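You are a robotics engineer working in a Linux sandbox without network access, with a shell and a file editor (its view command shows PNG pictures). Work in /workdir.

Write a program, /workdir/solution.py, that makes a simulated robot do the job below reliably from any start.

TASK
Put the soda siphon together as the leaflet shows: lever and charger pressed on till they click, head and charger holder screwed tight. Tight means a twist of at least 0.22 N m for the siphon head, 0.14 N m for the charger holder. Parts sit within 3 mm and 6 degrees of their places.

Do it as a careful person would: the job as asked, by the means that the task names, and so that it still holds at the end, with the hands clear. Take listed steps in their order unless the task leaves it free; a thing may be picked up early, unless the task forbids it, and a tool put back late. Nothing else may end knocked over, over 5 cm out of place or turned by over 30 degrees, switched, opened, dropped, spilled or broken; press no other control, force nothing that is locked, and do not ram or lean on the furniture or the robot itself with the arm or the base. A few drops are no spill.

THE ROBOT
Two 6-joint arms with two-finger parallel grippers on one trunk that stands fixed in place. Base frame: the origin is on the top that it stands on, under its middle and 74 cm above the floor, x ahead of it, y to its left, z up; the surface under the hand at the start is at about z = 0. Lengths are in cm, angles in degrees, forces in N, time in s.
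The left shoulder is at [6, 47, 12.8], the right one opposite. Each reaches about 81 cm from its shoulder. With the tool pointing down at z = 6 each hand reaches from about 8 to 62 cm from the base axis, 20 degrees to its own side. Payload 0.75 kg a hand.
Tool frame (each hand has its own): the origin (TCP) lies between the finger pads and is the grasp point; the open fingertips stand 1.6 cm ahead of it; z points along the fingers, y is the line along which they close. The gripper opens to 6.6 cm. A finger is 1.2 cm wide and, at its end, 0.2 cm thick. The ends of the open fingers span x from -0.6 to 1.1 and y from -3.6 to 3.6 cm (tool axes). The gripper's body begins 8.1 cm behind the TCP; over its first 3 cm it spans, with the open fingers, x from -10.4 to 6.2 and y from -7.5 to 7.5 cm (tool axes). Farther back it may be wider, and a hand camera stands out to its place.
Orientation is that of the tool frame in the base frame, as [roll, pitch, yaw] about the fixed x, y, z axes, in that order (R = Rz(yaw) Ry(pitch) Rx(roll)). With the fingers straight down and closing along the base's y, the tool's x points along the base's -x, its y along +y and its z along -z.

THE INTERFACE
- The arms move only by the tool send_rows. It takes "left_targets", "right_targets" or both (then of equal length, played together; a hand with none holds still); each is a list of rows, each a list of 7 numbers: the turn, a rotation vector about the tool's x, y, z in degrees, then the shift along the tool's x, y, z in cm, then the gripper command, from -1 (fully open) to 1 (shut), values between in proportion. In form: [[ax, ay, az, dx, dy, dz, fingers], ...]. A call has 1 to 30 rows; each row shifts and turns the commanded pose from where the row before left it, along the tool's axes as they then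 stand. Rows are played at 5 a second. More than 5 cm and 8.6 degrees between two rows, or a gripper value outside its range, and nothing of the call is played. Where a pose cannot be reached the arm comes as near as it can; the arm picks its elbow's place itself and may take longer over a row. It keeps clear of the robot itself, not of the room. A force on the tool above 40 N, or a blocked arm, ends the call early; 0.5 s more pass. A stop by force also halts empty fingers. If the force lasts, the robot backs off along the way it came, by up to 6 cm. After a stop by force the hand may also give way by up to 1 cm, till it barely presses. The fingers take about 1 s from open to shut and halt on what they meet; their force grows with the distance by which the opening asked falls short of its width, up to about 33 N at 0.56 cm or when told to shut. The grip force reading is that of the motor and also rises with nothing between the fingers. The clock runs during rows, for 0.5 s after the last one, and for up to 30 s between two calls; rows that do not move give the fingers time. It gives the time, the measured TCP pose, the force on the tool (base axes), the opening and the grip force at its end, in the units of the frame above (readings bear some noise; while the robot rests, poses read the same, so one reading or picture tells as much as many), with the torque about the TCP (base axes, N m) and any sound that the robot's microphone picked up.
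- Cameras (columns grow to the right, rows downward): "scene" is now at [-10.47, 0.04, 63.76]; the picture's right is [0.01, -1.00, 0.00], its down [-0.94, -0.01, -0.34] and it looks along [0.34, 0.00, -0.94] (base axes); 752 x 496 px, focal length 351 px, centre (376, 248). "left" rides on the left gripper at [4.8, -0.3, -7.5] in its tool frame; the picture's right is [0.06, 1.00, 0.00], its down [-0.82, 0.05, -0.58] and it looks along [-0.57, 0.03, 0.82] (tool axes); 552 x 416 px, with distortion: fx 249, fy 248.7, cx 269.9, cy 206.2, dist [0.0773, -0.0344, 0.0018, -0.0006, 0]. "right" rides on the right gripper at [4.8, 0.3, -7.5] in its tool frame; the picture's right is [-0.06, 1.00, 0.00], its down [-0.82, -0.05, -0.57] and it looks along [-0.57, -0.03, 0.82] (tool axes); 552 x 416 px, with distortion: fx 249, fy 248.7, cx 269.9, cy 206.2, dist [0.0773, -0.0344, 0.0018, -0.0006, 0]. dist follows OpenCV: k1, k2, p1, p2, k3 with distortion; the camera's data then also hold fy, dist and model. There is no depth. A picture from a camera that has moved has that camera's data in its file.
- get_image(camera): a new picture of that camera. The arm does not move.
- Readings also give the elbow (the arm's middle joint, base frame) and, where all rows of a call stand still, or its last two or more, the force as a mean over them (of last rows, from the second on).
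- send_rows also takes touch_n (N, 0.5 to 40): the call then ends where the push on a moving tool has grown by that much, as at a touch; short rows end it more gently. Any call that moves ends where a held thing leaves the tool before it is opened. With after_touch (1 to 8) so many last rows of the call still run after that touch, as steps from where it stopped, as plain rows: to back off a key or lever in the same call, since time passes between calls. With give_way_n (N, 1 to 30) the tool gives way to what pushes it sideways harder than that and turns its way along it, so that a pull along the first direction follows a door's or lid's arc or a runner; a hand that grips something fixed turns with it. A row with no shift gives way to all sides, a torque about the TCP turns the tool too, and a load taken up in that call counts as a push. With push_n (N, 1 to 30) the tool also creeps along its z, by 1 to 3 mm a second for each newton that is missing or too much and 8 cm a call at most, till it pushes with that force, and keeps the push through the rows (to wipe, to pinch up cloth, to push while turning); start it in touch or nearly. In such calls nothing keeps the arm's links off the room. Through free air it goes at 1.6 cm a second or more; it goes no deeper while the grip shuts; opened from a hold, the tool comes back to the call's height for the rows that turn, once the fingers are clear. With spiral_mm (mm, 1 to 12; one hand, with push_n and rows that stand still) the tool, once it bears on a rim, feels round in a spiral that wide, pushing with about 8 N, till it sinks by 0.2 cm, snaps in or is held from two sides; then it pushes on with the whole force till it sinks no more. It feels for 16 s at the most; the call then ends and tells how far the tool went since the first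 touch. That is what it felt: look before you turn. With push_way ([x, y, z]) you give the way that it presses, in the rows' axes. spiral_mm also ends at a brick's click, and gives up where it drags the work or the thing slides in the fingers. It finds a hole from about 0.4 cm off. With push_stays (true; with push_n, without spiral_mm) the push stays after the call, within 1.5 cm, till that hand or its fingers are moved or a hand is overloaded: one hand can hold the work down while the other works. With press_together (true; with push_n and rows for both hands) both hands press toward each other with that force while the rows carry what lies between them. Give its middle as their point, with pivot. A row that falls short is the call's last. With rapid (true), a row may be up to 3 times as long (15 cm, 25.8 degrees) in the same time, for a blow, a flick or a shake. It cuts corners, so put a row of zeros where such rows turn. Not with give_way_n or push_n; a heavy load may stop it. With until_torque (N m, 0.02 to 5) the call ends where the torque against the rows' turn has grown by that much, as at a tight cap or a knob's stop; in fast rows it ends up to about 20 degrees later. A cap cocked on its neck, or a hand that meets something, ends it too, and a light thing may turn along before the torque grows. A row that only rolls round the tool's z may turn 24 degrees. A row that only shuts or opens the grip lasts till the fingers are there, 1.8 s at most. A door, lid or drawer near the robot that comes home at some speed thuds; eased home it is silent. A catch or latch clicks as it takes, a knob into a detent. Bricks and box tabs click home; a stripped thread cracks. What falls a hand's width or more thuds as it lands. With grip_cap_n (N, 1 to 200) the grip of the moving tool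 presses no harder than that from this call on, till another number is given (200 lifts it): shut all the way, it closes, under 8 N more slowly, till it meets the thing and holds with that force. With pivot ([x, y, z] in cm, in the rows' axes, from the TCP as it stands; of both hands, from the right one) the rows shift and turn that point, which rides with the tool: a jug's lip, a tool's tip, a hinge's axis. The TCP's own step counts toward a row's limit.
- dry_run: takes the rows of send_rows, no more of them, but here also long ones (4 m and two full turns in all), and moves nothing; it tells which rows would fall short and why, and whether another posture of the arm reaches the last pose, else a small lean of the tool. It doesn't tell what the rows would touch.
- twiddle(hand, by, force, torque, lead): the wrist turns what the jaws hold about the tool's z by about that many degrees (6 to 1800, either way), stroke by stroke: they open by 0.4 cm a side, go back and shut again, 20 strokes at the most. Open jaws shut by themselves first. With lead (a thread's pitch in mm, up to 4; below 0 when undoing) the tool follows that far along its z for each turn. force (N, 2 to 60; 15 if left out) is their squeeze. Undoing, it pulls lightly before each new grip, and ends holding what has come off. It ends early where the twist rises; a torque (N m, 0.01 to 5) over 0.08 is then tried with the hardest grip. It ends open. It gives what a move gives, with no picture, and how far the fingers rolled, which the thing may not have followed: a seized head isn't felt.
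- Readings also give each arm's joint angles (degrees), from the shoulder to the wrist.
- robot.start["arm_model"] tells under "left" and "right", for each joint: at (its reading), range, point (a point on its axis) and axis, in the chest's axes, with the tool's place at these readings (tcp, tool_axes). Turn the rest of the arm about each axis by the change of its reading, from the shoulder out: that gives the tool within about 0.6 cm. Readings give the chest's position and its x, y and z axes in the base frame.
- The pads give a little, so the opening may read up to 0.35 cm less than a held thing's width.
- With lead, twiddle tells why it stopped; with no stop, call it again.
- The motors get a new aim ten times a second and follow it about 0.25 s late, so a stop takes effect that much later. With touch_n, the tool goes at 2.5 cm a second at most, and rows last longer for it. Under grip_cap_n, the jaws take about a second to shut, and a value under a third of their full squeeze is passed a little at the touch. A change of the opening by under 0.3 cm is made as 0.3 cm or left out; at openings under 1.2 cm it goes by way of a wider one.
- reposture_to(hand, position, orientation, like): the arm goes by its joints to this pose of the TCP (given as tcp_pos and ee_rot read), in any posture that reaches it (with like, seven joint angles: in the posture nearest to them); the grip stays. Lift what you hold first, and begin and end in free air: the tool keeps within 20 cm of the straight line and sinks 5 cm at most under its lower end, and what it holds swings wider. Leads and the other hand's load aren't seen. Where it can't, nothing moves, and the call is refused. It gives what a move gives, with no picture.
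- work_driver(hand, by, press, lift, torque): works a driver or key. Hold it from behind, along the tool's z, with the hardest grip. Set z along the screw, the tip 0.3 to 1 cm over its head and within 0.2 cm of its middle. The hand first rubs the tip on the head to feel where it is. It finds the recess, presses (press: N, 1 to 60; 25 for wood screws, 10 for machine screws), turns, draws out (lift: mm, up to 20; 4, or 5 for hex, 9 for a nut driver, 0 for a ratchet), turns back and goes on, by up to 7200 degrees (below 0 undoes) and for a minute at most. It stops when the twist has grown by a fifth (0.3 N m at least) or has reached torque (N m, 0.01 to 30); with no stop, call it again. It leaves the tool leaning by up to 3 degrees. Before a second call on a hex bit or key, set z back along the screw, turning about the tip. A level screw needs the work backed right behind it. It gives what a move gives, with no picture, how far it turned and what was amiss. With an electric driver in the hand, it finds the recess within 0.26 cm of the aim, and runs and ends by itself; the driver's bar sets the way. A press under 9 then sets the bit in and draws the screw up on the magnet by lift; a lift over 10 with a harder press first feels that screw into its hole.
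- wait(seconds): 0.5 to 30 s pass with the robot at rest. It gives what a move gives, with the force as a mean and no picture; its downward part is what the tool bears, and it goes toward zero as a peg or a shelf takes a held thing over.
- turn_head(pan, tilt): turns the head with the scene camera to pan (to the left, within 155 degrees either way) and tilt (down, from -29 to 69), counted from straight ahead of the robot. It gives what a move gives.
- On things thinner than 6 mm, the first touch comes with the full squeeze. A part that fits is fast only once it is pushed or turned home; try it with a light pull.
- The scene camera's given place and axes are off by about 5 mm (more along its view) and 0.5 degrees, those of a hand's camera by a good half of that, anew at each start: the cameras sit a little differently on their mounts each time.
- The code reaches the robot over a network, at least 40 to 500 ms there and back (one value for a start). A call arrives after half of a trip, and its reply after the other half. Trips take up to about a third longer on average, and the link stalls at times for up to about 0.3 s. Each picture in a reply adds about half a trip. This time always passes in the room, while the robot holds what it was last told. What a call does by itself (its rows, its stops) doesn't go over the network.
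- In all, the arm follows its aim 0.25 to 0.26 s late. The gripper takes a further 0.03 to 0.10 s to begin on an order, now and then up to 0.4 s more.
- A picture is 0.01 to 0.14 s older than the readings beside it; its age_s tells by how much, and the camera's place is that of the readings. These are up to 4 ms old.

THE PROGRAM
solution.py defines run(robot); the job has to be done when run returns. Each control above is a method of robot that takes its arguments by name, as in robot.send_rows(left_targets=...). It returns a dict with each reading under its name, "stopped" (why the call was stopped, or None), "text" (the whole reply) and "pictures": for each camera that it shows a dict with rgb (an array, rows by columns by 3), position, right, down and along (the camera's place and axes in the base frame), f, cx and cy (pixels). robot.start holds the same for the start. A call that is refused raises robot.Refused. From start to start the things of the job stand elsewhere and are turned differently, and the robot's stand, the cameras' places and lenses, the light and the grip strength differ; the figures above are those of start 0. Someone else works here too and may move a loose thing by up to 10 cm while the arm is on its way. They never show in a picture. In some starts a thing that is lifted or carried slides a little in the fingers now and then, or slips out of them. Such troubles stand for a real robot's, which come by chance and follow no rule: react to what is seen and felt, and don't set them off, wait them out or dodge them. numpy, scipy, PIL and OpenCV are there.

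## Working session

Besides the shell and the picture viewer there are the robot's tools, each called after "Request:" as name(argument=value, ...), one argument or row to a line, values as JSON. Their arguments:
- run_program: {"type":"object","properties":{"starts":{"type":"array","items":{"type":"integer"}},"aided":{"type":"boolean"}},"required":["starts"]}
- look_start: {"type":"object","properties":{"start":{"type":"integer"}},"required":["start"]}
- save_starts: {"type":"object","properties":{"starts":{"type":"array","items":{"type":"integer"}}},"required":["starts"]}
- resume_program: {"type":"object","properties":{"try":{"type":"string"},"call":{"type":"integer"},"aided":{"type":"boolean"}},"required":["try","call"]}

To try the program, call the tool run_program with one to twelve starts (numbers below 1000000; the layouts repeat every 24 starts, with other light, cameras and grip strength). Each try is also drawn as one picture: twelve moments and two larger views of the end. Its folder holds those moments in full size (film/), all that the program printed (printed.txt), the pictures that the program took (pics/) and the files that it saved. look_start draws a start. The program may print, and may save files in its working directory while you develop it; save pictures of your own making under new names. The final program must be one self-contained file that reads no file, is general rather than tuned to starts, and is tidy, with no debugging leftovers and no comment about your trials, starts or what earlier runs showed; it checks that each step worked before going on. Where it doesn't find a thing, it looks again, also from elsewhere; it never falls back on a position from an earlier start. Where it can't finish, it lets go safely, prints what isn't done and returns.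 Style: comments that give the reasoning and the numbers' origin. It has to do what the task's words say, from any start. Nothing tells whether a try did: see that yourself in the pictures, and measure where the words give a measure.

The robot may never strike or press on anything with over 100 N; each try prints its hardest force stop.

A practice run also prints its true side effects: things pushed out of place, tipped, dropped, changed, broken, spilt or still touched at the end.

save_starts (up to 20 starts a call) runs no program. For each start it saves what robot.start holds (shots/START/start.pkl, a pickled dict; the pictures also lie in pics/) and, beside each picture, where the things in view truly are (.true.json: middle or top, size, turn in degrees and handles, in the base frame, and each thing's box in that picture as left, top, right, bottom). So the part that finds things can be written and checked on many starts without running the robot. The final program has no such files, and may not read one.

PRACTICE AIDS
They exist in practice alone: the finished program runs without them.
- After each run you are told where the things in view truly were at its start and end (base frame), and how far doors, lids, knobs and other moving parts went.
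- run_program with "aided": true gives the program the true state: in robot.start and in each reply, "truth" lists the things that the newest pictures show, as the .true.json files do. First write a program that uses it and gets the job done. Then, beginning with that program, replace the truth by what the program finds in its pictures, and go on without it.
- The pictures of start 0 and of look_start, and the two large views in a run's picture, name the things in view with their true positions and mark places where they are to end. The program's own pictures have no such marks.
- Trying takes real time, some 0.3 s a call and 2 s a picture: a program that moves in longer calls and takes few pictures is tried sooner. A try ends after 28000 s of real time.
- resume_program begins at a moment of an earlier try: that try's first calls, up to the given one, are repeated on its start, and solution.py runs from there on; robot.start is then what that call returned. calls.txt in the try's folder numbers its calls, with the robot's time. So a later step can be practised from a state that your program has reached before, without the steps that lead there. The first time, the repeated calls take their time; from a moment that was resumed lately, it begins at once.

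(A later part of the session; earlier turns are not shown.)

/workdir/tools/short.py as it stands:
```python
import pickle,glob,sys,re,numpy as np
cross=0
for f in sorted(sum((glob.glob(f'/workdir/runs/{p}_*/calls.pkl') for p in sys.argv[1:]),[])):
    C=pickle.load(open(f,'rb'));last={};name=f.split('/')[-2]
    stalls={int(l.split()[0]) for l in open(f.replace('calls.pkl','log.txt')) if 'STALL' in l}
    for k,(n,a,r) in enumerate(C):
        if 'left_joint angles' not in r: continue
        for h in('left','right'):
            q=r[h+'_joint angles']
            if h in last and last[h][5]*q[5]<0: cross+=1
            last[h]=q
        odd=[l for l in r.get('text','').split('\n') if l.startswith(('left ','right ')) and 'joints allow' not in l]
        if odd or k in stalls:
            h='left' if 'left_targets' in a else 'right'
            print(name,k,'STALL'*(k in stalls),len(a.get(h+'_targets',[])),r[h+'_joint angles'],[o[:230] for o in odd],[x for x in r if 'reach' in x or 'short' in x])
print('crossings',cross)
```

Request:
run_program(
  starts=[220,221,222,223,224,225,226,227,228,229,230,231],
)

```text
start 220: the program ran to its end; ended at 1408 s after 699 calls; force stops 0; side effects: none; picture: runs/062_start220/film.png
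truly, at the start (base frame, cm): soda siphon bottle middle [17.8, -23.0, 7.7], turned 63.0 degrees; neck tube middle [10.5, 8.1, 2.4], turned -38.0 degrees; dip tube middle [26.3, 18.1, 8.2], turned -93.0 degrees; gasket middle [24.4, 38.0, 0.4], turned -59.0 degrees; siphon head middle [20.2, -1.8, 2.8], turned 168.0 degrees; siphon lever middle [7.2, -4.7, 0.9], turned -178.0 degrees; soda charger middle [11.0, 26.7, 0.9], turned -77.0 degrees; charger holder middle [1.1, -28.3, 1.4], turned 49.0 degrees; leaflet middle [42.2, 0.8, 13.3], turned -88.0 degrees; drying block middle [26.3, 18.1, 1.5], turned -93.0 degrees; leaflet middle [65.1, -4.0, 13.3], turned 90.0 degrees
truly, at the end (base frame, cm): soda siphon bottle middle [17.7, 7.7, 7.7], turned 72.0 degrees; siphon head middle [19.2, 6.0, 17.0], turned 11.0 degrees; siphon lever middle [17.2, 9.9, 19.7], turned 11.0 degrees; charger holder middle [21.0, 8.3, 21.5], turned -64.0 degrees; drying block middle [26.3, 18.1, 1.5], turned -93.0 degrees
The siphon is put together.

start 221: the program ran to its end; ended at 1526 s after 675 calls; force stops 0; side effects: none; picture: runs/062_start221/film.png
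truly, at the start (base frame, cm): soda siphon bottle middle [16.9, 3.2, 7.7], turned -120.0 degrees; neck tube middle [3.2, 24.8, 2.4], turned 27.0 degrees; dip tube middle [14.2, 25.0, 8.2], turned -98.0 degrees; gasket middle [3.6, 19.0, 0.4], turned -81.0 degrees; siphon head middle [12.6, -17.3, 2.8], turned -172.0 degrees; siphon lever middle [4.9, -31.0, 0.9], turned 4.0 degrees; soda charger middle [8.3, -7.4, 0.9], turned 52.0 degrees; charger holder middle [-2.5, -22.6, 1.4], turned 94.0 degrees; leaflet middle [38.1, -4.0, 13.3], turned -87.0 degrees; drying block middle [14.2, 25.0, 1.5], turned -98.0 degrees; leaflet middle [60.1, 1.0, 13.3], turned 90.0 degrees
truly, at the end (base frame, cm): soda siphon bottle middle [15.3, -7.5, 7.7], turned -133.0 degrees; siphon head middle [17.5, -7.0, 17.0], turned 69.0 degrees; siphon lever middle [13.2, -6.7, 19.7], turned 69.0 degrees; charger holder middle [16.5, -4.3, 21.5], turned -37.0 degrees; drying block middle [14.2, 25.0, 1.5], turned -98.0 degrees
Setback: the dip tube cannot be put there the way it is held
Setback: the dip tube cannot be put there the way it is held
The siphon is put together.

start 222: the program ran to its end; ended at 1416 s after 692 calls; force stops 0; side effects: none; picture: runs/062_start222/film.png
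truly, at the start (base frame, cm): soda siphon bottle middle [14.2, 2.8, 7.7], turned -68.0 degrees; neck tube middle [7.6, 34.8, 2.4], turned -106.0 degrees; dip tube middle [10.8, 18.7, 8.2], turned -85.0 degrees; gasket middle [20.0, 9.9, 0.4], turned 6.0 degrees; siphon head middle [-0.6, -11.8, 2.8], turned -74.0 degrees; siphon lever middle [16.7, -35.2, 0.9], turned -177.0 degrees; soda charger middle [7.4, -6.7, 0.9], turned -98.0 degrees; charger holder middle [14.9, -20.3, 1.4], turned 65.0 degrees; leaflet middle [40.8, 4.7, 13.3], turned -92.0 degrees; drying block middle [10.8, 18.7, 1.5], turned -85.0 degrees; leaflet middle [65.1, 6.0, 13.3], turned 90.0 degrees
truly, at the end (base frame, cm): soda siphon bottle middle [20.4, -8.4, 7.7], turned -85.0 degrees; siphon head middle [21.5, -6.4, 17.0], turned 119.0 degrees; siphon lever middle [18.5, -9.5, 19.7], turned 119.0 degrees; soda charger middle [18.8, -5.5, 21.1], turned -146.0 degrees; charger holder middle [18.8, -5.4, 21.5], turned 119.0 degrees; drying block middle [10.8, 18.7, 1.5], turned -85.0 degrees
Setback: the holder is not where it was
The siphon is put together.

start 223: the program ran to its end; ended at 1250 s after 620 calls; force stops 0; side effects: none; picture: runs/062_start223/film.png
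truly, at the start (base frame, cm): soda siphon bottle middle [6.5, -9.8, 7.7], turned -105.0 degrees; neck tube middle [-2.3, 22.1, 2.4], turned 69.0 degrees; dip tube middle [16.8, 21.1, 8.2], turned -89.0 degrees; gasket middle [-0.9, 13.0, 0.4], turned -94.0 degrees; siphon head middle [21.2, -6.5, 2.8], turned 132.0 degrees; siphon lever middle [23.4, 4.9, 0.9], turned 56.0 degrees; soda charger middle [15.9, 35.5, 0.9], turned -65.0 degrees; charger holder middle [6.9, -27.8, 1.4], turned 161.0 degrees; drying block middle [16.8, 21.1, 1.5], turned -89.0 degrees
truly, at the end (base frame, cm): soda siphon bottle middle [7.0, 12.7, 7.7], turned -106.0 degrees; siphon head middle [8.7, 11.2, 17.0], turned 16.0 degrees; siphon lever middle [6.4, 14.8, 19.7], turned 16.0 degrees; charger holder middle [10.3, 13.6, 21.5], turned -44.0 degrees; drying block middle [16.8, 21.1, 1.5], turned -89.0 degrees
The siphon is put together.

start 224: the program ran to its end; ended at 1437 s after 617 calls; force stops 0; side effects: none; picture: runs/062_start224/film.png
truly, at the start (base frame, cm): soda siphon bottle middle [12.3, -9.7, 7.7], turned -101.0 degrees; neck tube middle [0.4, 25.1, 2.4], turned 13.0 degrees; dip tube middle [18.0, 21.0, 8.2], turned -90.0 degrees; gasket middle [18.8, 6.1, 0.4], turned -75.0 degrees; siphon head middle [30.0, -28.2, 2.8], turned -15.0 degrees; siphon lever middle [22.7, -3.0, 0.9], turned 136.0 degrees; soda charger middle [11.1, 27.9, 0.9], turned -62.0 degrees; charger holder middle [7.0, -27.4, 1.4], turned -112.0 degrees; leaflet middle [42.8, 4.8, 13.3], turned -94.0 degrees; drying block middle [18.0, 21.0, 1.5], turned -90.0 degrees; leaflet middle [65.1, -4.0, 13.3], turned 90.0 degrees
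truly, at the end (base frame, cm): soda siphon bottle middle [10.5, 6.4, 7.7], turned -101.0 degrees; siphon head middle [12.3, 5.1, 17.0], turned 20.0 degrees; siphon lever middle [9.7, 8.5, 19.7], turned 20.0 degrees; charger holder middle [13.6, 7.6, 21.5], turned -135.0 degrees; drying block middle [18.0, 21.0, 1.5], turned -90.0 degrees
The siphon is put together.

start 225: the program ran to its end; ended at 1198 s after 449 calls; force stops 0; side effects: none; picture: runs/062_start225/film.png
truly, at the start (base frame, cm): soda siphon bottle middle [19.2, 24.2, 7.7], turned 2.0 degrees; neck tube middle [-13.3, -20.4, 2.4], turned 72.0 degrees; dip tube middle [-0.2, -21.1, 8.2], turned 88.0 degrees; gasket middle [8.4, -22.1, 0.4], turned -16.0 degrees; siphon head middle [8.3, 23.3, 2.8], turned 58.0 degrees; siphon lever middle [-2.6, 31.2, 0.9], turned -48.0 degrees; soda charger middle [1.7, 11.4, 0.9], turned 127.0 degrees; charger holder middle [11.4, -0.5, 1.4], turned 75.0 degrees
truly, at the end (base frame, cm): soda siphon bottle middle [17.4, 12.9, 3.1], turned 15.0 degrees; neck tube middle [-13.3, -20.4, 2.4], turned 72.0 degrees; dip tube middle [-0.2, -21.1, 8.2], turned 88.0 degrees; gasket middle [8.4, -22.1, 0.4], turned -16.0 degrees; siphon head middle [8.3, 23.3, 2.8], turned 58.0 degrees; siphon lever middle [-2.6, 31.2, 0.9], turned -48.0 degrees; soda charger middle [1.7, 11.4, 0.9], turned 127.0 degrees; charger holder middle [11.4, -0.5, 1.4], turned 75.0 degrees; drying block middle [-0.2, -21.1, 1.5], turned 88.0 degrees
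Setback: the left arm was stopped: stopped in row 15 (left hand): the held thing left the tool; the commanded pose is now the measured one
Setback: the bottle is nowhere to be seen
Setback: the bottle is nowhere to be seen
Setback: the bottle is nowhere to be seen
Setback: the bottle is nowhere to be seen
Setback: the bottle is nowhere to be seen
Setback: the bottle is nowhere to be seen
Not done: place the neck tube, place the dip tube, place the gasket, place the head, screw the head, place the lever, press the lever, place the charger, press the charger, place the holder, screw the holder

start 226: the program ran to its end; ended at 1560 s after 680 calls; force stops 0; side effects: none; picture: runs/062_start226/film.png
truly, at the start (base frame, cm): soda siphon bottle middle [18.1, -19.1, 7.7], turned -172.0 degrees; neck tube middle [10.3, 18.0, 2.4], turned 128.0 degrees; dip tube middle [23.7, 20.0, 8.2], turned -79.0 degrees; gasket middle [29.5, 36.7, 0.4], turned 53.0 degrees; siphon head middle [22.8, 3.2, 2.8], turned -90.0 degrees; siphon lever middle [7.6, 7.6, 0.9], turned 151.0 degrees; soda charger middle [9.3, 25.2, 0.9], turned 73.0 degrees; charger holder middle [12.5, -6.5, 1.4], turned 169.0 degrees; leaflet middle [42.5, 8.2, 13.3], turned -87.0 degrees; drying block middle [23.7, 20.0, 1.5], turned -79.0 degrees; leaflet middle [65.1, 6.0, 13.3], turned 90.0 degrees
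truly, at the end (base frame, cm): soda siphon bottle middle [15.6, 9.6, 7.7], turned -164.0 degrees; siphon head middle [15.8, 11.8, 17.0], turned 142.0 degrees; siphon lever middle [14.2, 7.8, 19.7], turned 142.0 degrees; charger holder middle [12.9, 11.7, 21.5], turned -53.0 degrees; drying block middle [23.7, 20.0, 1.5], turned -79.0 degrees; leaflet middle [42.5, 8.2, 13.3], turned -87.0 degrees
The siphon is put together.

start 227: the program ran to its end; ended at 1571 s after 705 calls; force stops 0; side effects: none; picture: runs/062_start227/film.png
truly, at the start (base frame, cm): soda siphon bottle middle [21.8, 2.5, 7.7], turned 109.0 degrees; neck tube middle [28.8, 29.8, 2.4], turned 21.0 degrees; dip tube middle [15.9, 17.7, 8.2], turned -89.0 degrees; gasket middle [26.7, 13.5, 0.4], turned -166.0 degrees; siphon head middle [21.5, -20.5, 2.8], turned -31.0 degrees; siphon lever middle [26.8, -9.2, 0.9], turned 83.0 degrees; soda charger middle [6.7, 23.2, 0.9], turned -178.0 degrees; charger holder middle [16.6, -9.1, 1.4], turned 178.0 degrees; leaflet middle [42.8, -2.2, 13.3], turned -87.0 degrees; drying block middle [15.9, 17.7, 1.5], turned -89.0 degrees; leaflet middle [65.1, -4.0, 13.3], turned 90.0 degrees
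truly, at the end (base frame, cm): soda siphon bottle middle [4.0, 13.1, 7.7], turned 74.0 degrees; siphon head middle [2.0, 14.1, 17.0], turned -151.0 degrees; siphon lever middle [5.1, 11.1, 19.7], turned -151.0 degrees; charger holder middle [1.1, 11.4, 21.5], turned -49.0 degrees; drying block middle [15.9, 17.7, 1.5], turned -89.0 degrees
The siphon is put together.

start 228: the program ran to its end; ended at 1559 s after 688 calls; force stops 0; side effects: none; picture: runs/062_start228/film.png
truly, at the start (base frame, cm): soda siphon bottle middle [16.3, -3.6, 7.7], turned 9.0 degrees; neck tube middle [15.4, 16.9, 2.4], turned 13.0 degrees; dip tube middle [6.0, 16.4, 8.2], turned -102.0 degrees; gasket middle [21.9, 17.8, 0.4], turned 106.0 degrees; siphon head middle [6.9, -11.8, 2.8], turned 175.0 degrees; siphon lever middle [24.9, -13.4, 0.9], turned 86.0 degrees; soda charger middle [16.6, 9.5, 0.9], turned -2.0 degrees; charger holder middle [15.3, -22.9, 1.4], turned -52.0 degrees; leaflet middle [42.2, -2.5, 13.3], turned -90.0 degrees; drying block middle [6.0, 16.4, 1.5], turned -102.0 degrees; leaflet middle [65.1, -4.0, 13.3], turned 90.0 degrees
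truly, at the end (base frame, cm): soda siphon bottle middle [26.5, 9.8, 7.7], turned 24.0 degrees; siphon head middle [28.3, 11.2, 17.0], turned 95.0 degrees; siphon lever middle [24.2, 9.6, 19.8], turned 95.0 degrees; charger holder middle [26.2, 13.2, 21.6], turned -70.0 degrees; drying block middle [6.0, 16.4, 1.5], turned -102.0 degrees
Setback: the lever is not where it was
The siphon is put together.

start 229: the program ran to its end; ended at 1397 s after 648 calls; force stops 0; side effects: none; picture: runs/062_start229/film.png
truly, at the start (base frame, cm): soda siphon bottle middle [12.0, 3.6, 7.7], turned -117.0 degrees; neck tube middle [3.6, 27.0, 2.4], turned 149.0 degrees; dip tube middle [20.7, 24.2, 8.2], turned -83.0 degrees; gasket middle [19.1, -7.1, 0.4], turned -10.0 degrees; siphon head middle [15.3, -21.8, 2.8], turned 134.0 degrees; siphon lever middle [4.9, -10.9, 0.9], turned -5.0 degrees; soda charger middle [9.0, -10.7, 0.9], turned -86.0 degrees; charger holder middle [3.5, -25.7, 1.4], turned -10.0 degrees; leaflet middle [42.7, -0.3, 13.3], turned -94.0 degrees; drying block middle [20.7, 24.2, 1.5], turned -83.0 degrees; leaflet middle [65.1, -4.0, 13.3], turned 90.0 degrees
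truly, at the end (base frame, cm): soda siphon bottle middle [11.9, 4.3, 7.7], turned -117.0 degrees; siphon head middle [11.1, 2.2, 17.0], turned -52.0 degrees; siphon lever middle [13.6, 5.7, 19.7], turned -52.0 degrees; charger holder middle [13.9, 1.6, 21.5], turned -37.0 degrees; drying block middle [20.7, 24.2, 1.5], turned -83.0 degrees
The siphon is put together.

start 230: the program ran to its end; ended at 1505 s after 744 calls; force stops 0; side effects: none; picture: runs/062_start230/film.png
truly, at the start (base frame, cm): soda siphon bottle middle [6.8, -11.9, 7.7], turned 108.0 degrees; neck tube middle [11.6, 26.6, 2.4], turned 96.0 degrees; dip tube middle [21.5, 11.8, 8.2], turned -94.0 degrees; gasket middle [1.8, 19.2, 0.4], turned 145.0 degrees; siphon head middle [24.9, -9.8, 2.8], turned 17.0 degrees; siphon lever middle [15.2, -29.6, 0.9], turned -113.0 degrees; soda charger middle [4.3, -20.9, 0.9], turned 71.0 degrees; charger holder middle [22.4, -19.8, 1.4], turned -3.0 degrees; leaflet middle [43.9, -11.7, 13.3], turned -90.0 degrees
truly, at the end (base frame, cm): soda siphon bottle middle [12.2, -7.1, 7.7], turned 61.0 degrees; siphon head middle [10.6, -8.8, 17.0], turned -76.0 degrees; siphon lever middle [14.4, -6.5, 19.7], turned -76.0 degrees; charger holder middle [13.0, -10.4, 21.5], turned -31.0 degrees; leaflet middle [43.9, -11.7, 13.3], turned -90.0 degrees; drying block middle [21.5, 11.8, 1.5], turned -94.0 degrees
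Setback: the left arm was stopped: stopped in row 8 (left hand): the held thing left the tool; the commanded pose is now the measured one
Setback: the head is not where it was
The siphon is put together.

start 231: the program ran to its end; ended at 568 s after 246 calls; force stops 0; side effects: none; picture: runs/062_start231/film.png
truly, at the start (base frame, cm): soda siphon bottle middle [1.0, 10.7, 7.7], turned -118.0 degrees; neck tube middle [21.3, -7.0, 2.4], turned -40.0 degrees; dip tube middle [1.2, -20.3, 8.2], turned 88.0 degrees; gasket middle [9.2, 11.2, 0.4], turned -92.0 degrees; siphon head middle [14.2, 29.0, 2.8], turned -172.0 degrees; siphon lever middle [15.3, 11.5, 0.9], turned -150.0 degrees; soda charger middle [7.0, -11.9, 0.9], turned -73.0 degrees; charger holder middle [2.6, 32.4, 1.4], turned 122.0 degrees
truly, at the end (base frame, cm): soda siphon bottle middle [0.6, 16.7, 7.7], turned -118.0 degrees; neck tube middle [0.6, 16.6, 13.2], turned -87.0 degrees; dip tube middle [3.8, 30.3, 2.8], turned -95.0 degrees; gasket middle [9.2, 11.2, 0.4], turned -92.0 degrees; siphon head middle [14.2, 29.0, 2.8], turned -172.0 degrees; siphon lever middle [15.3, 11.5, 0.9], turned -150.0 degrees; soda charger middle [7.0, -11.9, 0.9], turned -73.0 degrees; charger holder middle [1.3, 31.7, 1.4], turned -148.0 degrees; drying block middle [1.2, -20.3, 1.5], turned 88.0 degrees
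Setback: the dip tube sticks on its way down
Setback: the dip tube is not seen on its seat
Setback: no grasp brings the dip tube to the bottle
Setback: no grasp brings the dip tube to the bottle
Setback: no grasp brings the dip tube to the bottle
Setback: no grasp brings the dip tube to the bottle
Setback: no grasp brings the dip tube to the bottle
Not done: place the dip tube, place the gasket, place the head, screw the head, place the lever, press the lever, place the charger, press the charger, place the holder, screw the holder
```

```bash
cd /workdir && python3 tools/short.py 062; grep -v "creep" runs/062_start225/log.txt | cut -c1-230 | head -70
```

```text
062_start221 672  30 [63.1, -15.6, 0.0, 128.2, -7.6, -0.6, 3.2] ["left hand out of reach, approached as far as the arm can: row 19 (row 19: the arm can't take that pose from this posture; short by 1.8 cm and 4.0 degrees)"] ['left hand out of reach, approached as far as the arm can']
062_start228 371  30 [53.3, -9.8, 0.0, 124.7, -12.1, -0.4, 8.5] ["right hand out of reach, approached as far as the arm can: row 18 (row 18: the arm can't take that pose from this posture; short by 3.3 cm and 7.0 degrees)"] ['right hand out of reach, approached as far as the arm can']
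062_start230 741  30 [40.5, -2.8, 0.0, 125.7, -30.0, -1.0, 9.6] ["left hand out of reach, approached as far as the arm can: row 21 (row 21: the arm can't take that pose from this posture; short by 0.6 cm and 1.0 degrees)"] ['left hand out of reach, approached as far as the arm can']
crossings 46
 28 mount 0.95 [ 0.15 -0.08 -0.07 -0.   -0.    0.06]
 53 mount 0.96 [ 0.24  0.3  -0.22 -0.   -0.   -0.06]
 54 find bottle 0.78 [19.37 24.03  0.04] [-0. -0.  1.]
 54 find block 0.91 [ -0.05 -21.22  -0.02] [0. 0. 1.]
 54 find dip tube 0.76 [ -0.06 -21.24   0.5 ] [-0.  0.  1.]
 54 find head 0.85 [ 6.26 23.06 -0.02] [ 0. -0.  1.]
 54 find holder 0.83 [12.42  2.74  1.39] [-0.25 -0.97 -0.  ]
 54 find charger 0.94 [ 0.05 13.78  0.91] [ 0.59 -0.8  -0.  ]
 54 find lever 0.83 [-4.06 29.46 -0.02] [ 0. -0.  1.]
 54 find neck tube 0.81 [-13.1  -20.55  -0.03] [ 0. -0.  1.]
 54 find gasket 0.93 [  8.51 -22.22   0.01] [-0.  0.  1.]
 54 sighted bottle 0.77 [-0.02  0.03 -0.05  0.    0.   -0.  ]
 54 sighted block 0.96 [-0.03 -0.03  0.04 -0.    0.   -0.  ]
 54 sighted dip tube 0.76 [-0.   -0.03  0.05 -0.   -0.   -0.  ]
 54 sighted head 0.86 [-0.06  0.03 -0.01  0.    0.   -0.02]
 54 sighted holder 0.83 [-0.05 -0.   -0.07  0.    0.   -0.06]
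 54 sighted charger 0.93 [-0.07  0.02 -0.01  0.    0.    0.05]
 54 sighted lever 0.83 [-0.07  0.04  0.01 -0.    0.   -0.05]
 54 sighted neck tube 0.82 [-0.04 -0.03  0.05  0.    0.   -0.  ]
 54 sighted gasket 0.93 [-0.04 -0.04  0.01 -0.    0.    0.  ]
 55    review bottle 0.56
 55    review block 0.93
 55    review dip tube 0.71
 55    review head 0.72
 55    review holder 0.83
 55    review charger 0.80
 55    review lever 0.83
 55    review neck tube 0.80
 55    review gasket 0.77
 55 SAVE 11_0
 55 STEP place neck tube 133.80
 55 outlook 
      [19.35 24.06] 25.2 20.5 
      [19.2 10.8] 22.0 19.8 
      [14.4 10.8] 21.3 20.1 
      [18.  6.] 17.4 22.6 
      [19.2 15.6] 25.2 19.7 
      [9.6 8.4] 18.3 21.3 
      [ 9.6 13.2] 23.3 25.8 
      [18.  0.] 13.7 71.0 
      [ 16.8 -12. ] 6.1 32.6 
      [16.8 -7.2] 6.5 28.7 
      [ 12. -12.] 6.2 32.9 
      [ 7.2 -8.4] 6.1 31.2 
      [18.  -2.4] 12.8 53.8 
      [ 16.8 -16.8] 6.2 34.4 
      [18.  10.8] 21.9 19.9
 55 move bottle 38.87 [ 7.2 -8.4  0. ]
 55 take bottle 1.05 left [ 60.75 -31.52 126.96  -2.67  70.09   1.  ] [-0.26 -0.   -0.97] (0, 0, 10.2)
 57 sighted bottle 0.78 [ 0.04 -0.02 -0.03  0.    0.   -0.  ]
 59 sighted bottle 0.71 [-0.02 -0.02  0.02 -0.    0.    0.  ]
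 59 sighted bottle 0.74 [ 0.01  0.01 -0.01 -0.    0.   -0.  ]
 79 grip bottle 6.15 32.40
 80 lane 35
 81 TEXT ['stopped in row 15 (left hand): the held thing left the tool; the commanded pose is now the measured one'] []
 81 SETBACK the left arm was stopped: stopped in row 15 (left hand): the held thing left the tool; the commanded pose is now the measured one
 84    review block 0.93
 84    review dip tube 0.71
 84    review head 0.72
 84    review holder 0.83
 84    review charger 0.82
 84    review lever 0.82
 84    review neck tube 0.80
 84    review gasket 0.77
 93 find bottle 0.07 [18.92 10.46 -0.  ] [0. 0. 1.]
144 find bottle 0.07 [17.92 11.01 -0.03] [ 0. -0.  1.]
144 SETBACK the bottle is nowhere to be seen
145    review block 0.93
145    review dip tube 0.70
145    review head 0.74
```

View /workdir/runs/062_start225/film.png

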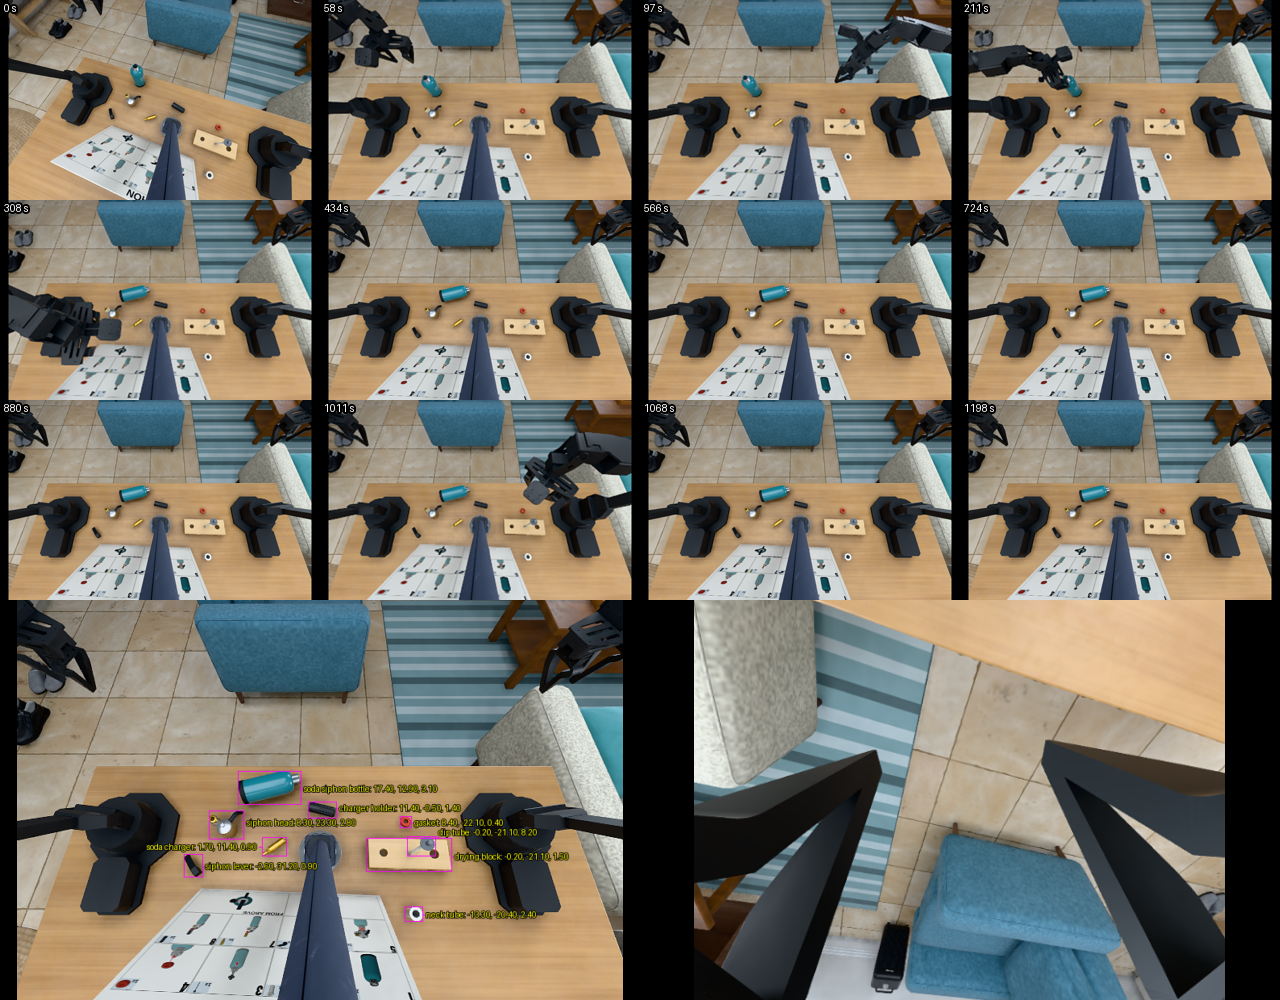

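View /workdir/runs/062_start231/film.png

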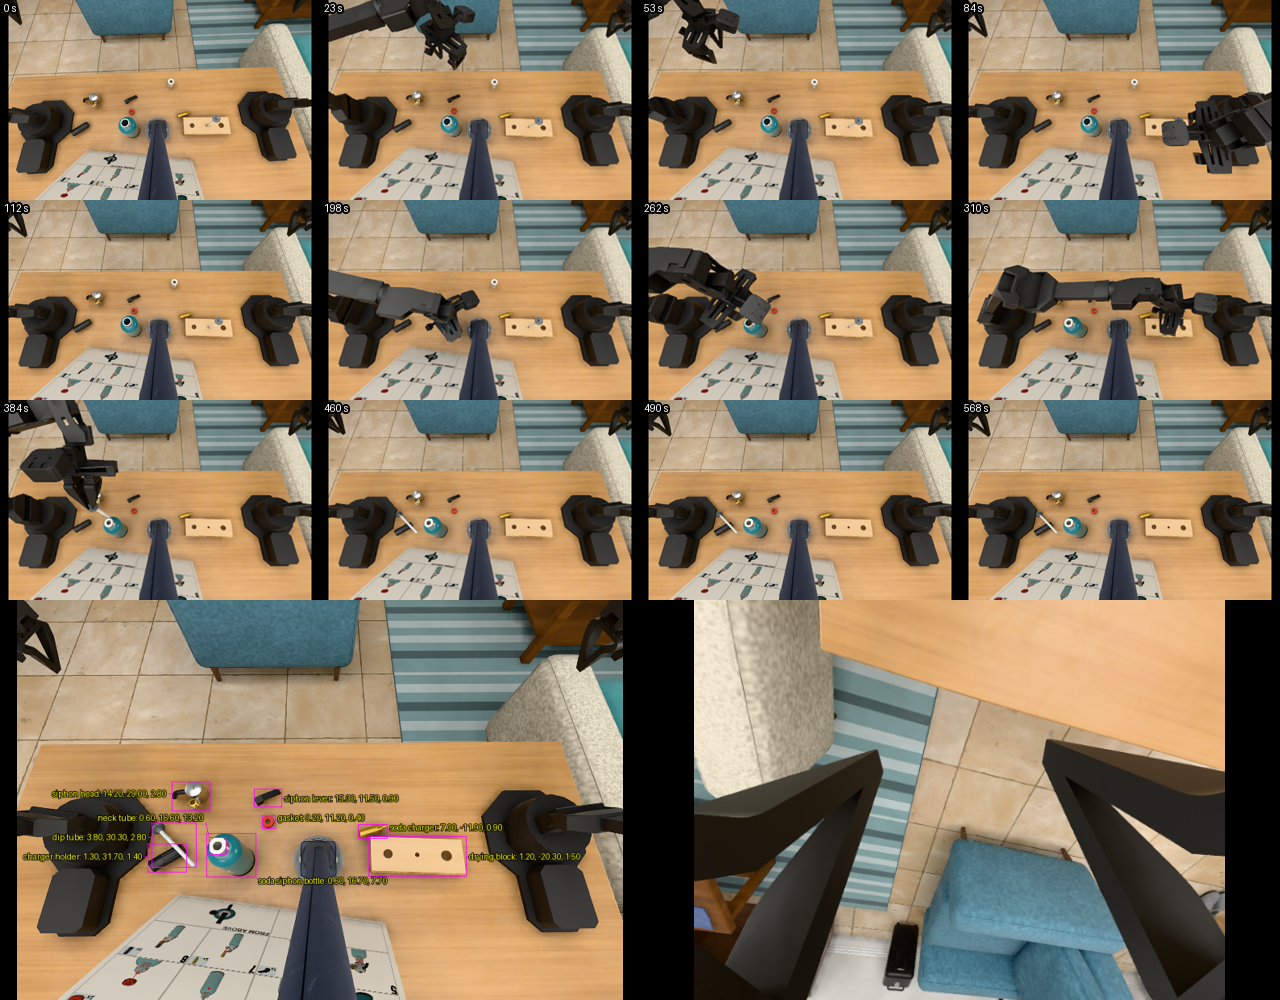

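```bash
cd /workdir && awk '$1>=140' runs/062_start231/log.txt | grep -v "review" | cut -c1-200 | head -130
```

```text
      [ 0.37 10.53] 16.7 37.1 
      [13.2  0. ] 13.4 47.5 
      [-1.2 12. ] 16.2 37.0 
      [10.8  4.8] 16.2 21.1 
      [18.   1.2] 14.3 47.4 
      [12.  -4.8] 7.9 22.0 
      [ 0.  16.8] 16.1 20.1 
      [13.2 -9.6] 7.2 64.1 
      [12.  -3.6] 8.0 22.1 
      [13.2 -8.4] 7.5 23.4 
      [13.2  1.2] 13.8 46.5 
      [ 15.6 -13.2] 7.2 23.5 
      [18.   1.2] 14.3 47.4 
      [ -7.2 -12. ] 6.5 122.0 
      [ 18. -18.] 6.4 25.3
141    creep [-0.11 -0.39 -0.51] 0.00 [0.09 0.   0.06] 0.05
142    creep [-0.1  -0.14 -0.42] 0.00 [0.14 0.05 0.11] -0.09
143    creep [-0.01 -0.09 -0.31] 0.04 [0.07 0.06 0.07] -0.12
144    creep [-0.   -0.   -0.28] 0.14 [0.29 0.03 0.04] 0.01
145    creep [ 0.01  0.07 -0.28] 0.24 [0.5  0.03 0.01] 1.41
146    creep [ 0.04  0.2  -0.27] 0.24 [ 0.92 -0.01 -0.03] 1.42
147    creep [ 0.1   0.25 -0.22] 0.24 [ 1.53 -0.35 -0.23] 7.70
149 grip dip tube 0.86 22.40
151 in hand dip tube 0.56 0.57 0.62 [-0.24  0.04 -0.06 -0.22 -0.89  0.16] [-0.05 -0.03 -0.09  0.17 -0.61 -0.1 ]
153 in hand dip tube 0.33 0.10 0.20 [ 0.18 -0.03 -0.26  0.13  2.14 -0.07] [ 1.63  0.16 -1.66 -0.38  8.25  0.4 ]
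153 vantages [[-5.0, 2.5, -5.0], [-5.0, -2.5, -5.0]] [104.41 102.03]
155 in hand dip tube 0.26 0.20 0.22 [-0.   -0.02  0.01  0.08 -0.01 -0.07] [ 3.28  0.22 -3.51 -0.47 18.5   0.66]
157 in hand dip tube 0.25 0.17 0.26 [-0.04 -0.01  0.04  0.06 -0.15 -0.05] [-0.76  0.07  0.31 -0.15 -4.17  0.06]
158 sighted neck tube 0.74 [ 0.08  0.01 -0.06 -0.    0.   -0.  ]
161    creep [ 0.06 -0.03 -1.54] 0.05 [-0.32 -0.17  0.23] -0.30
162    creep [-0.06 -0.05 -1.19] 0.00 [-0.31 -0.24  0.24] -0.63
163    creep [-0.03  0.18 -1.07] 0.05 [ 0.1  -0.27 -0.16] 2.34
164    creep [ 0.13  0.14 -1.08] 0.23 [ 0.61 -0.43 -0.07] 3.86
165    creep [ 0.28  0.05 -1.09] 0.41 [ 1.21 -0.8   0.18] 7.28
165 lowered dip tube [0. 0.] 13.64 [0.28 0.05] [-1.21  0.8  -0.18]
167 in hand dip tube 0.14 0.13 0.19 [-0.12  0.02  0.12  0.05 -0.56 -0.04] [ 1.75  0.01 -1.79 -0.05  8.81  0.1 ]
169    creep [ 0.13  0.04 -1.57] 0.04 [ 0.07 -0.19  0.44] 0.29
170    creep [ 0.06  0.03 -1.25] 0.00 [ 0.05 -0.23  0.42] -0.08
171    creep [ 0.    0.03 -1.08] 0.00 [ 0.07 -0.29  0.43] 1.78
172    creep [ 0.25  0.15 -1.09] 0.18 [ 0.32 -0.77  0.45] 8.33
172 lowered dip tube [-0.19 -0.06] 13.64 [0.06 0.09] [-0.32  0.77 -0.45]
174 in hand dip tube 0.14 0.08 0.10 [-0.15  0.02  0.15  0.08 -0.68 -0.06] [ 2.59 -0.1  -2.24  0.2  12.7  -0.25]
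176    creep [ 0.04  0.   -1.5 ] 0.01 [ 0.3  -0.25  0.47] -0.25
177    creep [-0.04 -0.   -1.21] 0.00 [ 0.3  -0.27  0.42] -0.31
178    creep [-0.07  0.15 -1.07] 0.03 [ 0.48 -0.26  0.14] 0.58
179    creep [ 0.06  0.1  -1.08] 0.21 [ 0.89 -0.35  0.21] 4.38
180    creep [ 0.19  0.04 -1.07] 0.38 [ 1.15 -0.55  0.43] 5.87
180 lowered dip tube [ 0.19 -0.19] 13.62 [ 0.38 -0.15] [-1.15  0.55 -0.43]
182 in hand dip tube 0.11 0.09 0.17 [ 0.07  0.04  0.2  -0.02 -1.02  0.  ] [ 2.08 -0.02 -2.51  0.01 12.28 -0.04]
184    creep [-0.03  0.05 -1.56] 0.00 [-0.12 -0.01  0.04] -0.30
185    creep [ 0.02 -0.04 -1.13] 0.00 [-0.42 -0.11 -0.16] -0.16
186    creep [ 0.16  0.03 -1.05] 0.09 [-0.14 -0.35 -0.19] 5.07
187    creep [ 0.2   0.05 -1.05] 0.26 [ 0.19 -0.56 -0.02] 6.45
187 lowered dip tube [ 0.5 -0. ] 13.60 [0.7  0.05] [-0.19  0.56  0.02]
189 in hand dip tube 0.09 0.10 0.17 [ 0.05  0.02  0.29  0.07 -1.28 -0.08] [ 2.03 -0.09 -2.5   0.15 12.15 -0.22]
191    creep [ 0.06  0.08 -1.5 ] 0.06 [-0.05 -0.18 -0.02] -0.36
192    creep [ 0.14 -0.   -1.08] 0.00 [-0.36 -0.33 -0.08] 0.05
193    creep [ 0.03 -0.03 -0.83] 0.00 [-0.31 -0.4  -0.03] -0.18
194    creep [ 0.03 -0.02 -0.57] 0.00 [-0.29 -0.45 -0.08] -0.45
195    creep [-0.   -0.02 -0.35] 0.00 [-0.29 -0.44 -0.05] 0.44
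196    creep [ 0.    0.08 -0.15] 0.00 [-0.16 -0.47 -0.09] -0.10
197    creep [-0.02  0.02 -0.  ] 0.00 [-0.25 -0.47 -0.09] -0.17
197 lowered dip tube [-0.5   0.06] 12.55 [-0.52  0.09] [0.25 0.47 0.09]
198 in hand dip tube 0.08 0.05 0.05 [ 0.27 -0.01  0.32  0.15 -1.08 -0.14] [ 0.74 -0.12 -0.74  0.32  3.83 -0.29]
200    creep [ 0.05  0.   -0.68] 0.04 [ 0.43 -0.08 -0.24] 6.00
201    creep [ 0.18  0.03 -0.54] 0.06 [ 0.67 -0.45 -0.23] 8.19
201 lowered dip tube [0. 0.] 0.69 [0.28 0.18] [-0.67  0.45  0.23]
201 SETBACK the dip tube sticks on its way down
206 SAVE 10_1
206 STEP place dip tube 410.10
208 in hand dip tube 0.08 0.02 0.12 [ 0.06 -0.01  0.08  0.05 -0.9  -0.05] [ 0.21 -0.21 -0.61  0.5   0.2  -0.42]
208 vantages [[-5.0, 2.5, -5.0], [-5.0, -2.5, -5.0]] [ 96.83 103.52]
210 in hand dip tube 0.10 0.16 0.21 [-0.05  0.08  0.31 -0.09 -1.47  0.06] [ 0.62 -0.02 -0.99  0.12  3.1  -0.11]
212 in hand dip tube 0.08 0.02 0.13 [-0.03  0.1   0.27 -0.13 -1.24  0.1 ] [ 0.9   0.06 -1.24 -0.12  4.36  0.12]
213 sighted neck tube 0.60 [-0.03  0.06 -0.   -0.    0.   -0.  ]
216    creep [-0.01  0.   -1.61] 0.00 [-0.14  0.12  0.26] 0.07
217    creep [-0.03  0.   -1.31] 0.00 [-0.21  0.08  0.21] 0.07
218    creep [ 0.07  0.01 -0.87] 0.00 [-0.38  0.01  0.05] -0.09
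219    creep [ 0.06 -0.04 -0.6 ] 0.00 [-0.48  0.03  0.14] 0.05
220    creep [ 0.04  0.05 -0.36] 0.00 [-0.37  0.01  0.05] 0.08
221    creep [ 0.07 -0.02 -0.07] 0.00 [-0.51 -0.02  0.15] 0.02
221 lowered dip tube [0. 0.] 12.62 [ 0.03 -0.06] [ 0.51  0.02 -0.15]
222 in hand dip tube 0.07 0.04 0.07 [ 0.26  0.1   0.3  -0.11 -1.08  0.09] [ 3.94  0.04 -4.84 -0.05 23.24  0.16]
224    creep [-0.03  0.13 -0.46] 0.00 [ 0.34 -0.04 -0.23] 2.60
225    creep [ 0.04  0.17 -0.36] 0.07 [ 0.63 -0.13 -0.22] 4.21
226    creep [ 0.13  0.18 -0.27] 0.14 [ 0.66 -0.51 -0.54] 6.43
226 lowered dip tube [0. 0.] 0.42 [0.41 0.06] [-0.66  0.51  0.54]
230 seated dip tube 0.16 [ 0.03  0.06 -0.17 -2.85  3.48 -0.  ]
230 SETBACK the dip tube is not seen on its seat
242 retrace 0.49 [-0.07 -0.06 -0.01]
242 seated dip tube 0.14 [-0.05 -0.   -0.22  0.71 -2.69  0.  ]
242 find dip tube 0.51 [-2.02 24.15  0.44] [0.63 0.77 0.07]
242 SAVE 10_2
242 STEP place dip tube 486.60
242 SETBACK no grasp brings the dip tube to the bottle
243 SAVE 10_3
243 STEP place dip tube 486.60
243 outlook 
      [-0.06 16.56] 52.1 23.9 
      [14.4 -1.2] 52.0 51.5 
      [19.2 -1.2] 51.8 74.3 
      [10.8  3.6] 53.0 23.1 
      [-1.2 12. ] 52.0 41.6 
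      [15.6 -6. ] 52.0 24.3 
      [18.   3.6] 51.8 26.2 
      [19.2 -9.6] 52.4 25.1 
      [15.6 -7.2] 52.5 24.6 
      [ 19.2 -10.8] 52.0 25.0 
      [19.2 -3.6] 52.3 48.3 
      [14.4 -2.4] 51.9 49.0 
      [10.8 -6. ] 52.4 23.9 
      [ 14.4 -12. ] 52.4 66.3 
      [ 18.  -15.6] 52.8 26.3
243 SETBACK no grasp brings the dip tube to the bottle
244 SAVE 10_4
244 STEP place dip tube 486.60
244 outlook 
      [-0.06 16.56] 52.0 24.5 
      [14.4 -1.2] 52.0 51.0 
      [19.2 -1.2] 52.2 72.9 
      [10.8  3.6] 53.1 23.8 
      [-1.2 12. ] 51.9 40.9 
      [15.6 -6. ] 52.1 25.6 
      [18.   3.6] 51.8 26.5 
      [19.2 -9.6] 52.5 25.3 
      [15.6 -7.2] 52.3 26.5 
      [ 19.2 -10.8] 52.2 24.4 
      [19.2 -3.6] 52.3 48.1 
      [14.4 -2.4] 52.0 49.7 
      [10.8 -6. ] 52.1 25.6 
```

```bash
cd /workdir && cat src/k_hand.py
```

```text
# ---------------------------------------------------------------- taking and putting

# A way to take a part: its cost, the arm, the grip, the part's pose in the tool's frame, and the joint angles before it.
Plan = namedtuple("Plan", "cost arm grip load start")
LIFT = 2.5    # how high over the table a part is brought to a spot
RELAY = 9.0   # the cost of setting a part down on the way and taking it anew; a plain transfer costs about 2 in all


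class Handler(Cell):
    def around(self, name, things):
        """All but this thing and what rides on it."""
        return without(things, name, *self.fitted * (name == "bottle"))

    def picks(self, name, things, arms, aside=False):
        """The ways to take the part, cheapest first: to put it on, or just to set it aside. Each new attempt at a step
        shuffles them more."""
        spare, found = SPARE.get(name, []) * aside, []
        for rank, grip in enumerate([GRIPS[name]] + spare):
            tools, awkward = grasps(name, things[name], grip, (0, -15, 15) if spare else (0,), self.attempts)
            loads = inv(tools) @ things[name]
            for arm in arms:
                starts, costs = postures(arm, from_behind(tools, halts(name)[0]), self.around(name, things),
                                         opening=grip.width + SLACK, load=None, near=["table"])
                costs += awkward + bool(rank) if aside else liking(name, loads)
                costs += 0.5 * self.attempts * arm.random.random(len(costs))
                found += [Plan(costs[k], arm, grip, loads[k], starts[k]) for k in np.nonzero(costs < np.inf)[0]]
        return sorted(found, key=lambda pick: pick.cost)

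    def places(self, arm, name, grip, load, target, things):
        """Joint angles and costs for bringing the part, held like this, straight down onto each of the target's goals."""
        goals, rise = target
        return postures(arm, from_above(goals @ inv(load), rise, 0.7), self.around(name, things), 0.2,
                        opening=grip.width + 0.8, load=(name, load), near=ORDER[:ORDER.index(name)])

    def plan(self, name, picks, target, things, known=None):
        """The cheapest of the picks, counting what it costs to put the part on the target with it; known keeps such
        costs for the next call."""
        best, known = Plan(np.inf, None, None, None, None), {} if known is None else known
        for pick in picks:
            if pick.cost + 0.5 < best.cost:
                load = squared(name, pick.grip, pick.load)
                key = pick.arm.hand, pick.grip.point, *load[:3, :3].round(1).ravel()
                if key not in known:
                    known[key] = self.places(pick.arm, name, pick.grip, load, target, things)[1].min()
                if pick.cost + known[key] < best.cost:
                    best = pick._replace(cost=pick.cost + known[key])
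        return best

    def take(self, name, plan):
        grip, arm, views = plan.grip, plan.arm, []
        note("take", name, plan.cost, arm.hand, plan.start, plan.load[:3, 2], grip.point)
        arm.opening = grip.width + SLACK
        arm.travel(plan.start, self.things)
        for back in halts(name)[1:]:
            views.append(self.look(arm))
            for some in (views[-1:], views)[:len(views)]:   # first the new view alone: the part may just have been moved
                self.confirm(name, some)
            arm.slide(self.things[name] @ inv(plan.load) @ pose(-back * Z), free=True)
        if name == "holder":
            other, _, odds = end_for_end(self.things[name], views, self.things)
            note("end for end", odds)
            if odds > 0.5:
                self.things[name] = other
                raise Setback("the holder lies the other way round")
        if not arm.reaches(self.things[name] @ inv(plan.load), 0.35):
            raise Setback(f"the fingers met something on their way round the {name}")
        load = squared(name, grip, inv(arm.tool) @ self.things[name])
        arm.grip(0, grip_cap_n=grip.force)
        note("grip", name, arm.width, arm.reply[arm.hand + "_grasp_force"])
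        if not holds(arm, grip.width):
            self.missing[name] = self.things[name]
            raise Setback(f"the fingers missed the {name}")
        arm.load, arm.grasp, arm.glimpses, self.things = (name, load), grip, [load], self.around(name, self.things)
        if name == "bottle":
            arm.slide(pose(LIFT * Z) @ arm.tool)
        else:
            self.get_clear(arm, Z, 2)
            self.in_hand(arm)   # over the bare table its edges show best
        return arm

    def in_hand(self, arm):
        """A new view, from which is measured how the part sits in the fingers. All views since it was taken are fitted
        together, as each has another background, but count as one, as all have the same outlook. It may also have slid
        or swung between the pads; that is believed if a wide search in the new view fits clearly better."""
        name, view = arm.load[0], self.look(arm)
        shape, frame = SHAPES[name], view.tool @ pose((PAD_X, 0, TIP - arm.grasp.depth))
        before, *views = arm.glimpses
        views = [imagined(old, view.tool) for old in views[-3:]] + [copy.copy(view)]
        T, share = fit(shape, view.tool @ before, views, (0.15, 0.07, 0.12, 0.7, 1.3, 0.7), (), frame, 1 / len(views))
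        stayed, slid = (fit(shape, T, [view], spread_, frame=frame) for spread_ in ([0.01] * 6, (0.5, 0.05, 0.5, 1, 12, 1)))
        note("in hand", name, share, stayed[1], slid[1], gap(inv(frame) @ view.tool @ arm.load[1], inv(frame) @ T), gap(inv(frame) @ T, inv(frame) @ slid[0]))
        if slid[1] > max(stayed[1] + 0.15, 0.5):
            (T, share), before, views = slid, inv(view.tool) @ slid[0], views[-1:]
        show(view, name, T)
        arm.glimpses = [before] + views
        if share > SURE:
            arm.load = name, inv(view.tool) @ T
        view.held = [(shape, view.tool @ arm.load[1])]
        return view

    def release(self, arm, T, spare):
        """Open the fingers by spare, leaving the part at pose T, and draw back."""
        name, arm.load = arm.load[0], None
        self.update(name, T)
        arm.push(0 * Z, hold=0)
        arm.grip(arm.grasp.width + spare, grip_cap_n=200)
        self.get_clear(arm, -arm.tool[:3, 2], 5)

    def lane(self, start, end):
        """Points of the bottle's shortest way over the bare table from one spot to another, or None if there is none."""
        spots = np.r_[[start * (1, 1, 0), end * (1, 1, 0)], self.free_spots("bottle", 1)[0]]
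        apart = norm(spots[:, None] - spots, axis=2) + 0.01
        before, way = dijkstra(apart * (apart < 2.8), indices=1, return_predecessors=True)[1], [0]
        while way[-1] > 1 or len(way) == 1:
            way.append(before[way[-1]])
        if way[-1] == 1:
            far = np.r_[0, np.cumsum(apart[way[:-1], way[1:]])]
            return np.transpose([np.interp(far[-1] * eased(int(far[-1] / 1.3) + 4), far, axis) for axis in spots[way].T])

    def carry(self, arm, target):
        """Bring the held part over the best of the target's goals, and tell which that is. The bottle is tall and heavy,
        so it goes low over the table and round the other things wherever it can."""
        (name, load), goals = arm.load, target[0]
        starts, costs = self.places(arm, name, arm.grasp, load, target, self.things)
        order = np.argsort(costs + 0.03 * norm((starts - arm.q) * PACE, axis=1))[:np.isfinite(costs).sum()]
        if not len(order):
            raise Setback(f"the {name} cannot be put there the way it is held")
        now = arm.tool @ load
        for k in order[:12 * (name == "bottle")]:
            way, step = self.lane(now[:3, 3], goals[k, :3, 3]), gap(now, pose(LIFT * Z) @ goals[k])
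            if way is not None:
                t = eased(len(way))[:, None]
                q = arm.joints(pose(way + (now[2, 3] + t * step[2]) * Z, rot(t * step[3:]) @ now[:3, :3]) @ inv(load))
                smooth = in_range(q).all() and abs(np.diff(np.r_[[arm.q], q], axis=0)).max() < 25
                if smooth and arm.clearance(q, self.things, near=["table"]).min() > 0.6:
                    note("lane", len(q))
                    arm.follow(q, free=True)
                    return goals[k]
        arm.travel(starts[order[0]], self.things)
        return goals[order[0]]

    def on_spots(self, name, poses):
        """These poses on the table as a target; a round part that lies may also be rolled over."""
        poses = poses.reshape(-1, 4, 4)
        return spins(poses, 180 if name in ROUND and not pivots(name, poses[0]) else 360).reshape(-1, 4, 4), LIFT

    def plumb(self, arm):
        """Stand the bottle upright, and give its pose, after it has slid down to the table between the fingers. Dragged
        along, it swings about the pads until its rim comes clear, by up to 35 degrees; let go past 21 it would topple."""
        part, height = self.mark("bottle"), sum(STEPS[name].seat[2] for name in self.fitted)
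        for _ in range(5):
            view, pads, foot = self.look(arm), arm.tool @ TIPS, pose((arm.tool @ arm.load[1])[:3, 3] * (1, 1, 0))
            starts = pads @ pose(R=spin(Y, np.arange(-40.0, 41, 5))) @ inv(pads) @ pose(height * Z) @ foot
            T, share = max((fit(SHAPES[part], start, [view], (0.5, 0.1, 0.4, 1, 3, 1), frame=pads) for start in starts),
                           key=lambda found: found[1])
            lean = T[:3, 2] * (1, 1, 0)
            note("plumb", share, lean, T[:3, 3] - height * T[:3, 2], foot[:3, 3])
            show(view, part, T)
            if share < SURE or norm(lean) < 0.08:
                break
            arm.slide(pose(-pads[2, 3] * lean) @ arm.tool, pace=0.6)
        return foot

    def put(self, arm, target):
        """Set the held part down. It is lowered until it is felt to rest, as it may have slid down in the fingers."""
        name, goal = arm.load[0], self.carry(arm, target)
        if name != "bottle":
            self.in_hand(arm)
        short = arm.approach(pose(-0.1 * Z) @ goal @ inv(arm.load[1]), -Z, 1.8, force=2)
        if name == "bottle" and short > 1.2:
            goal = self.plumb(arm)
        self.release(arm, goal, 1.6)
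        self.confirm(name, [self.look(arm)])
        self.park(arm)

    def set_down(self, arm):
        """Free the hand. The part goes onto a free spot close by, the dip tube into its block. If it is held too askew
        for that, it is laid down some other way, at worst just as it hangs."""
        name, load = arm.load
        spots, room = self.free_spots(name)
        spots = best_apart(spots, np.minimum(room, 5) - 0.2 * norm(spots - arm.tool[:3, 3], axis=1), 10, 4)
        rests = RESTS[name] + [as_it_lies(name, arm.tool @ load)]
        targets = [self.on_spots(name, spins(pose(spots), 30) @ rest) for rest in rests]
        if name == "dip tube" and "block" in self.things:
            targets[0] = spins(self.things["block"] @ rests[0]), 4.5
        self.put(arm, next((target for target in targets
                            if self.places(arm, name, arm.grasp, load, target, self.things)[1].min() < np.inf), targets[0]))

    def relay(self, name, arms, direct):
        """Set the part down where one of these arms can take it better, if that costs less than direct; tell whether it
        did."""
        spots, room = self.free_spots(name)
        middle = 12 * X + 0.3 * np.mean([shoulder(arm.hand) for arm in arms], 0) * Y
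        spots = best_apart(spots, np.minimum(room, 5) - 0.15 * norm(spots - middle, axis=1), 20, 4.5)
        rests = [RESTS[name][0]] * (name != "dip tube") + [as_it_lies(name, self.things[name])] * fallen(name, self.things[name])
        poses = [group for rest in rests for turned in spins(pose(spots), 30) @ rest
                 for group in ([turned] if pivots(name, rest) else turned[:, None])]
        seat, known, onward, best = on_seat(name, self.things), {}, [], None
        for T in poses:
            things = {**self.things, name: T[0]}
            onward.append(self.plan(name, self.picks(name, things, arms), seat, things, known).cost + RELAY - 4)
        picks = self.picks(name, self.things, self.free_arms(), aside=True)
        for k in np.argsort(onward)[:60]:
            if picks and onward[k] + picks[0].cost + 0.5 < direct:
                target = self.on_spots(name, poses[k])
                plan = self.plan(name, picks[:150], target, self.things)
                if onward[k] + plan.cost < direct:
                    direct, best = onward[k] + plan.cost, (plan, target)
        if best:
            note("relay", name, direct, best[1][0][0, :3, 3])
            self.put(self.take(name, best[0]), best[1])
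        return bool(best)
```

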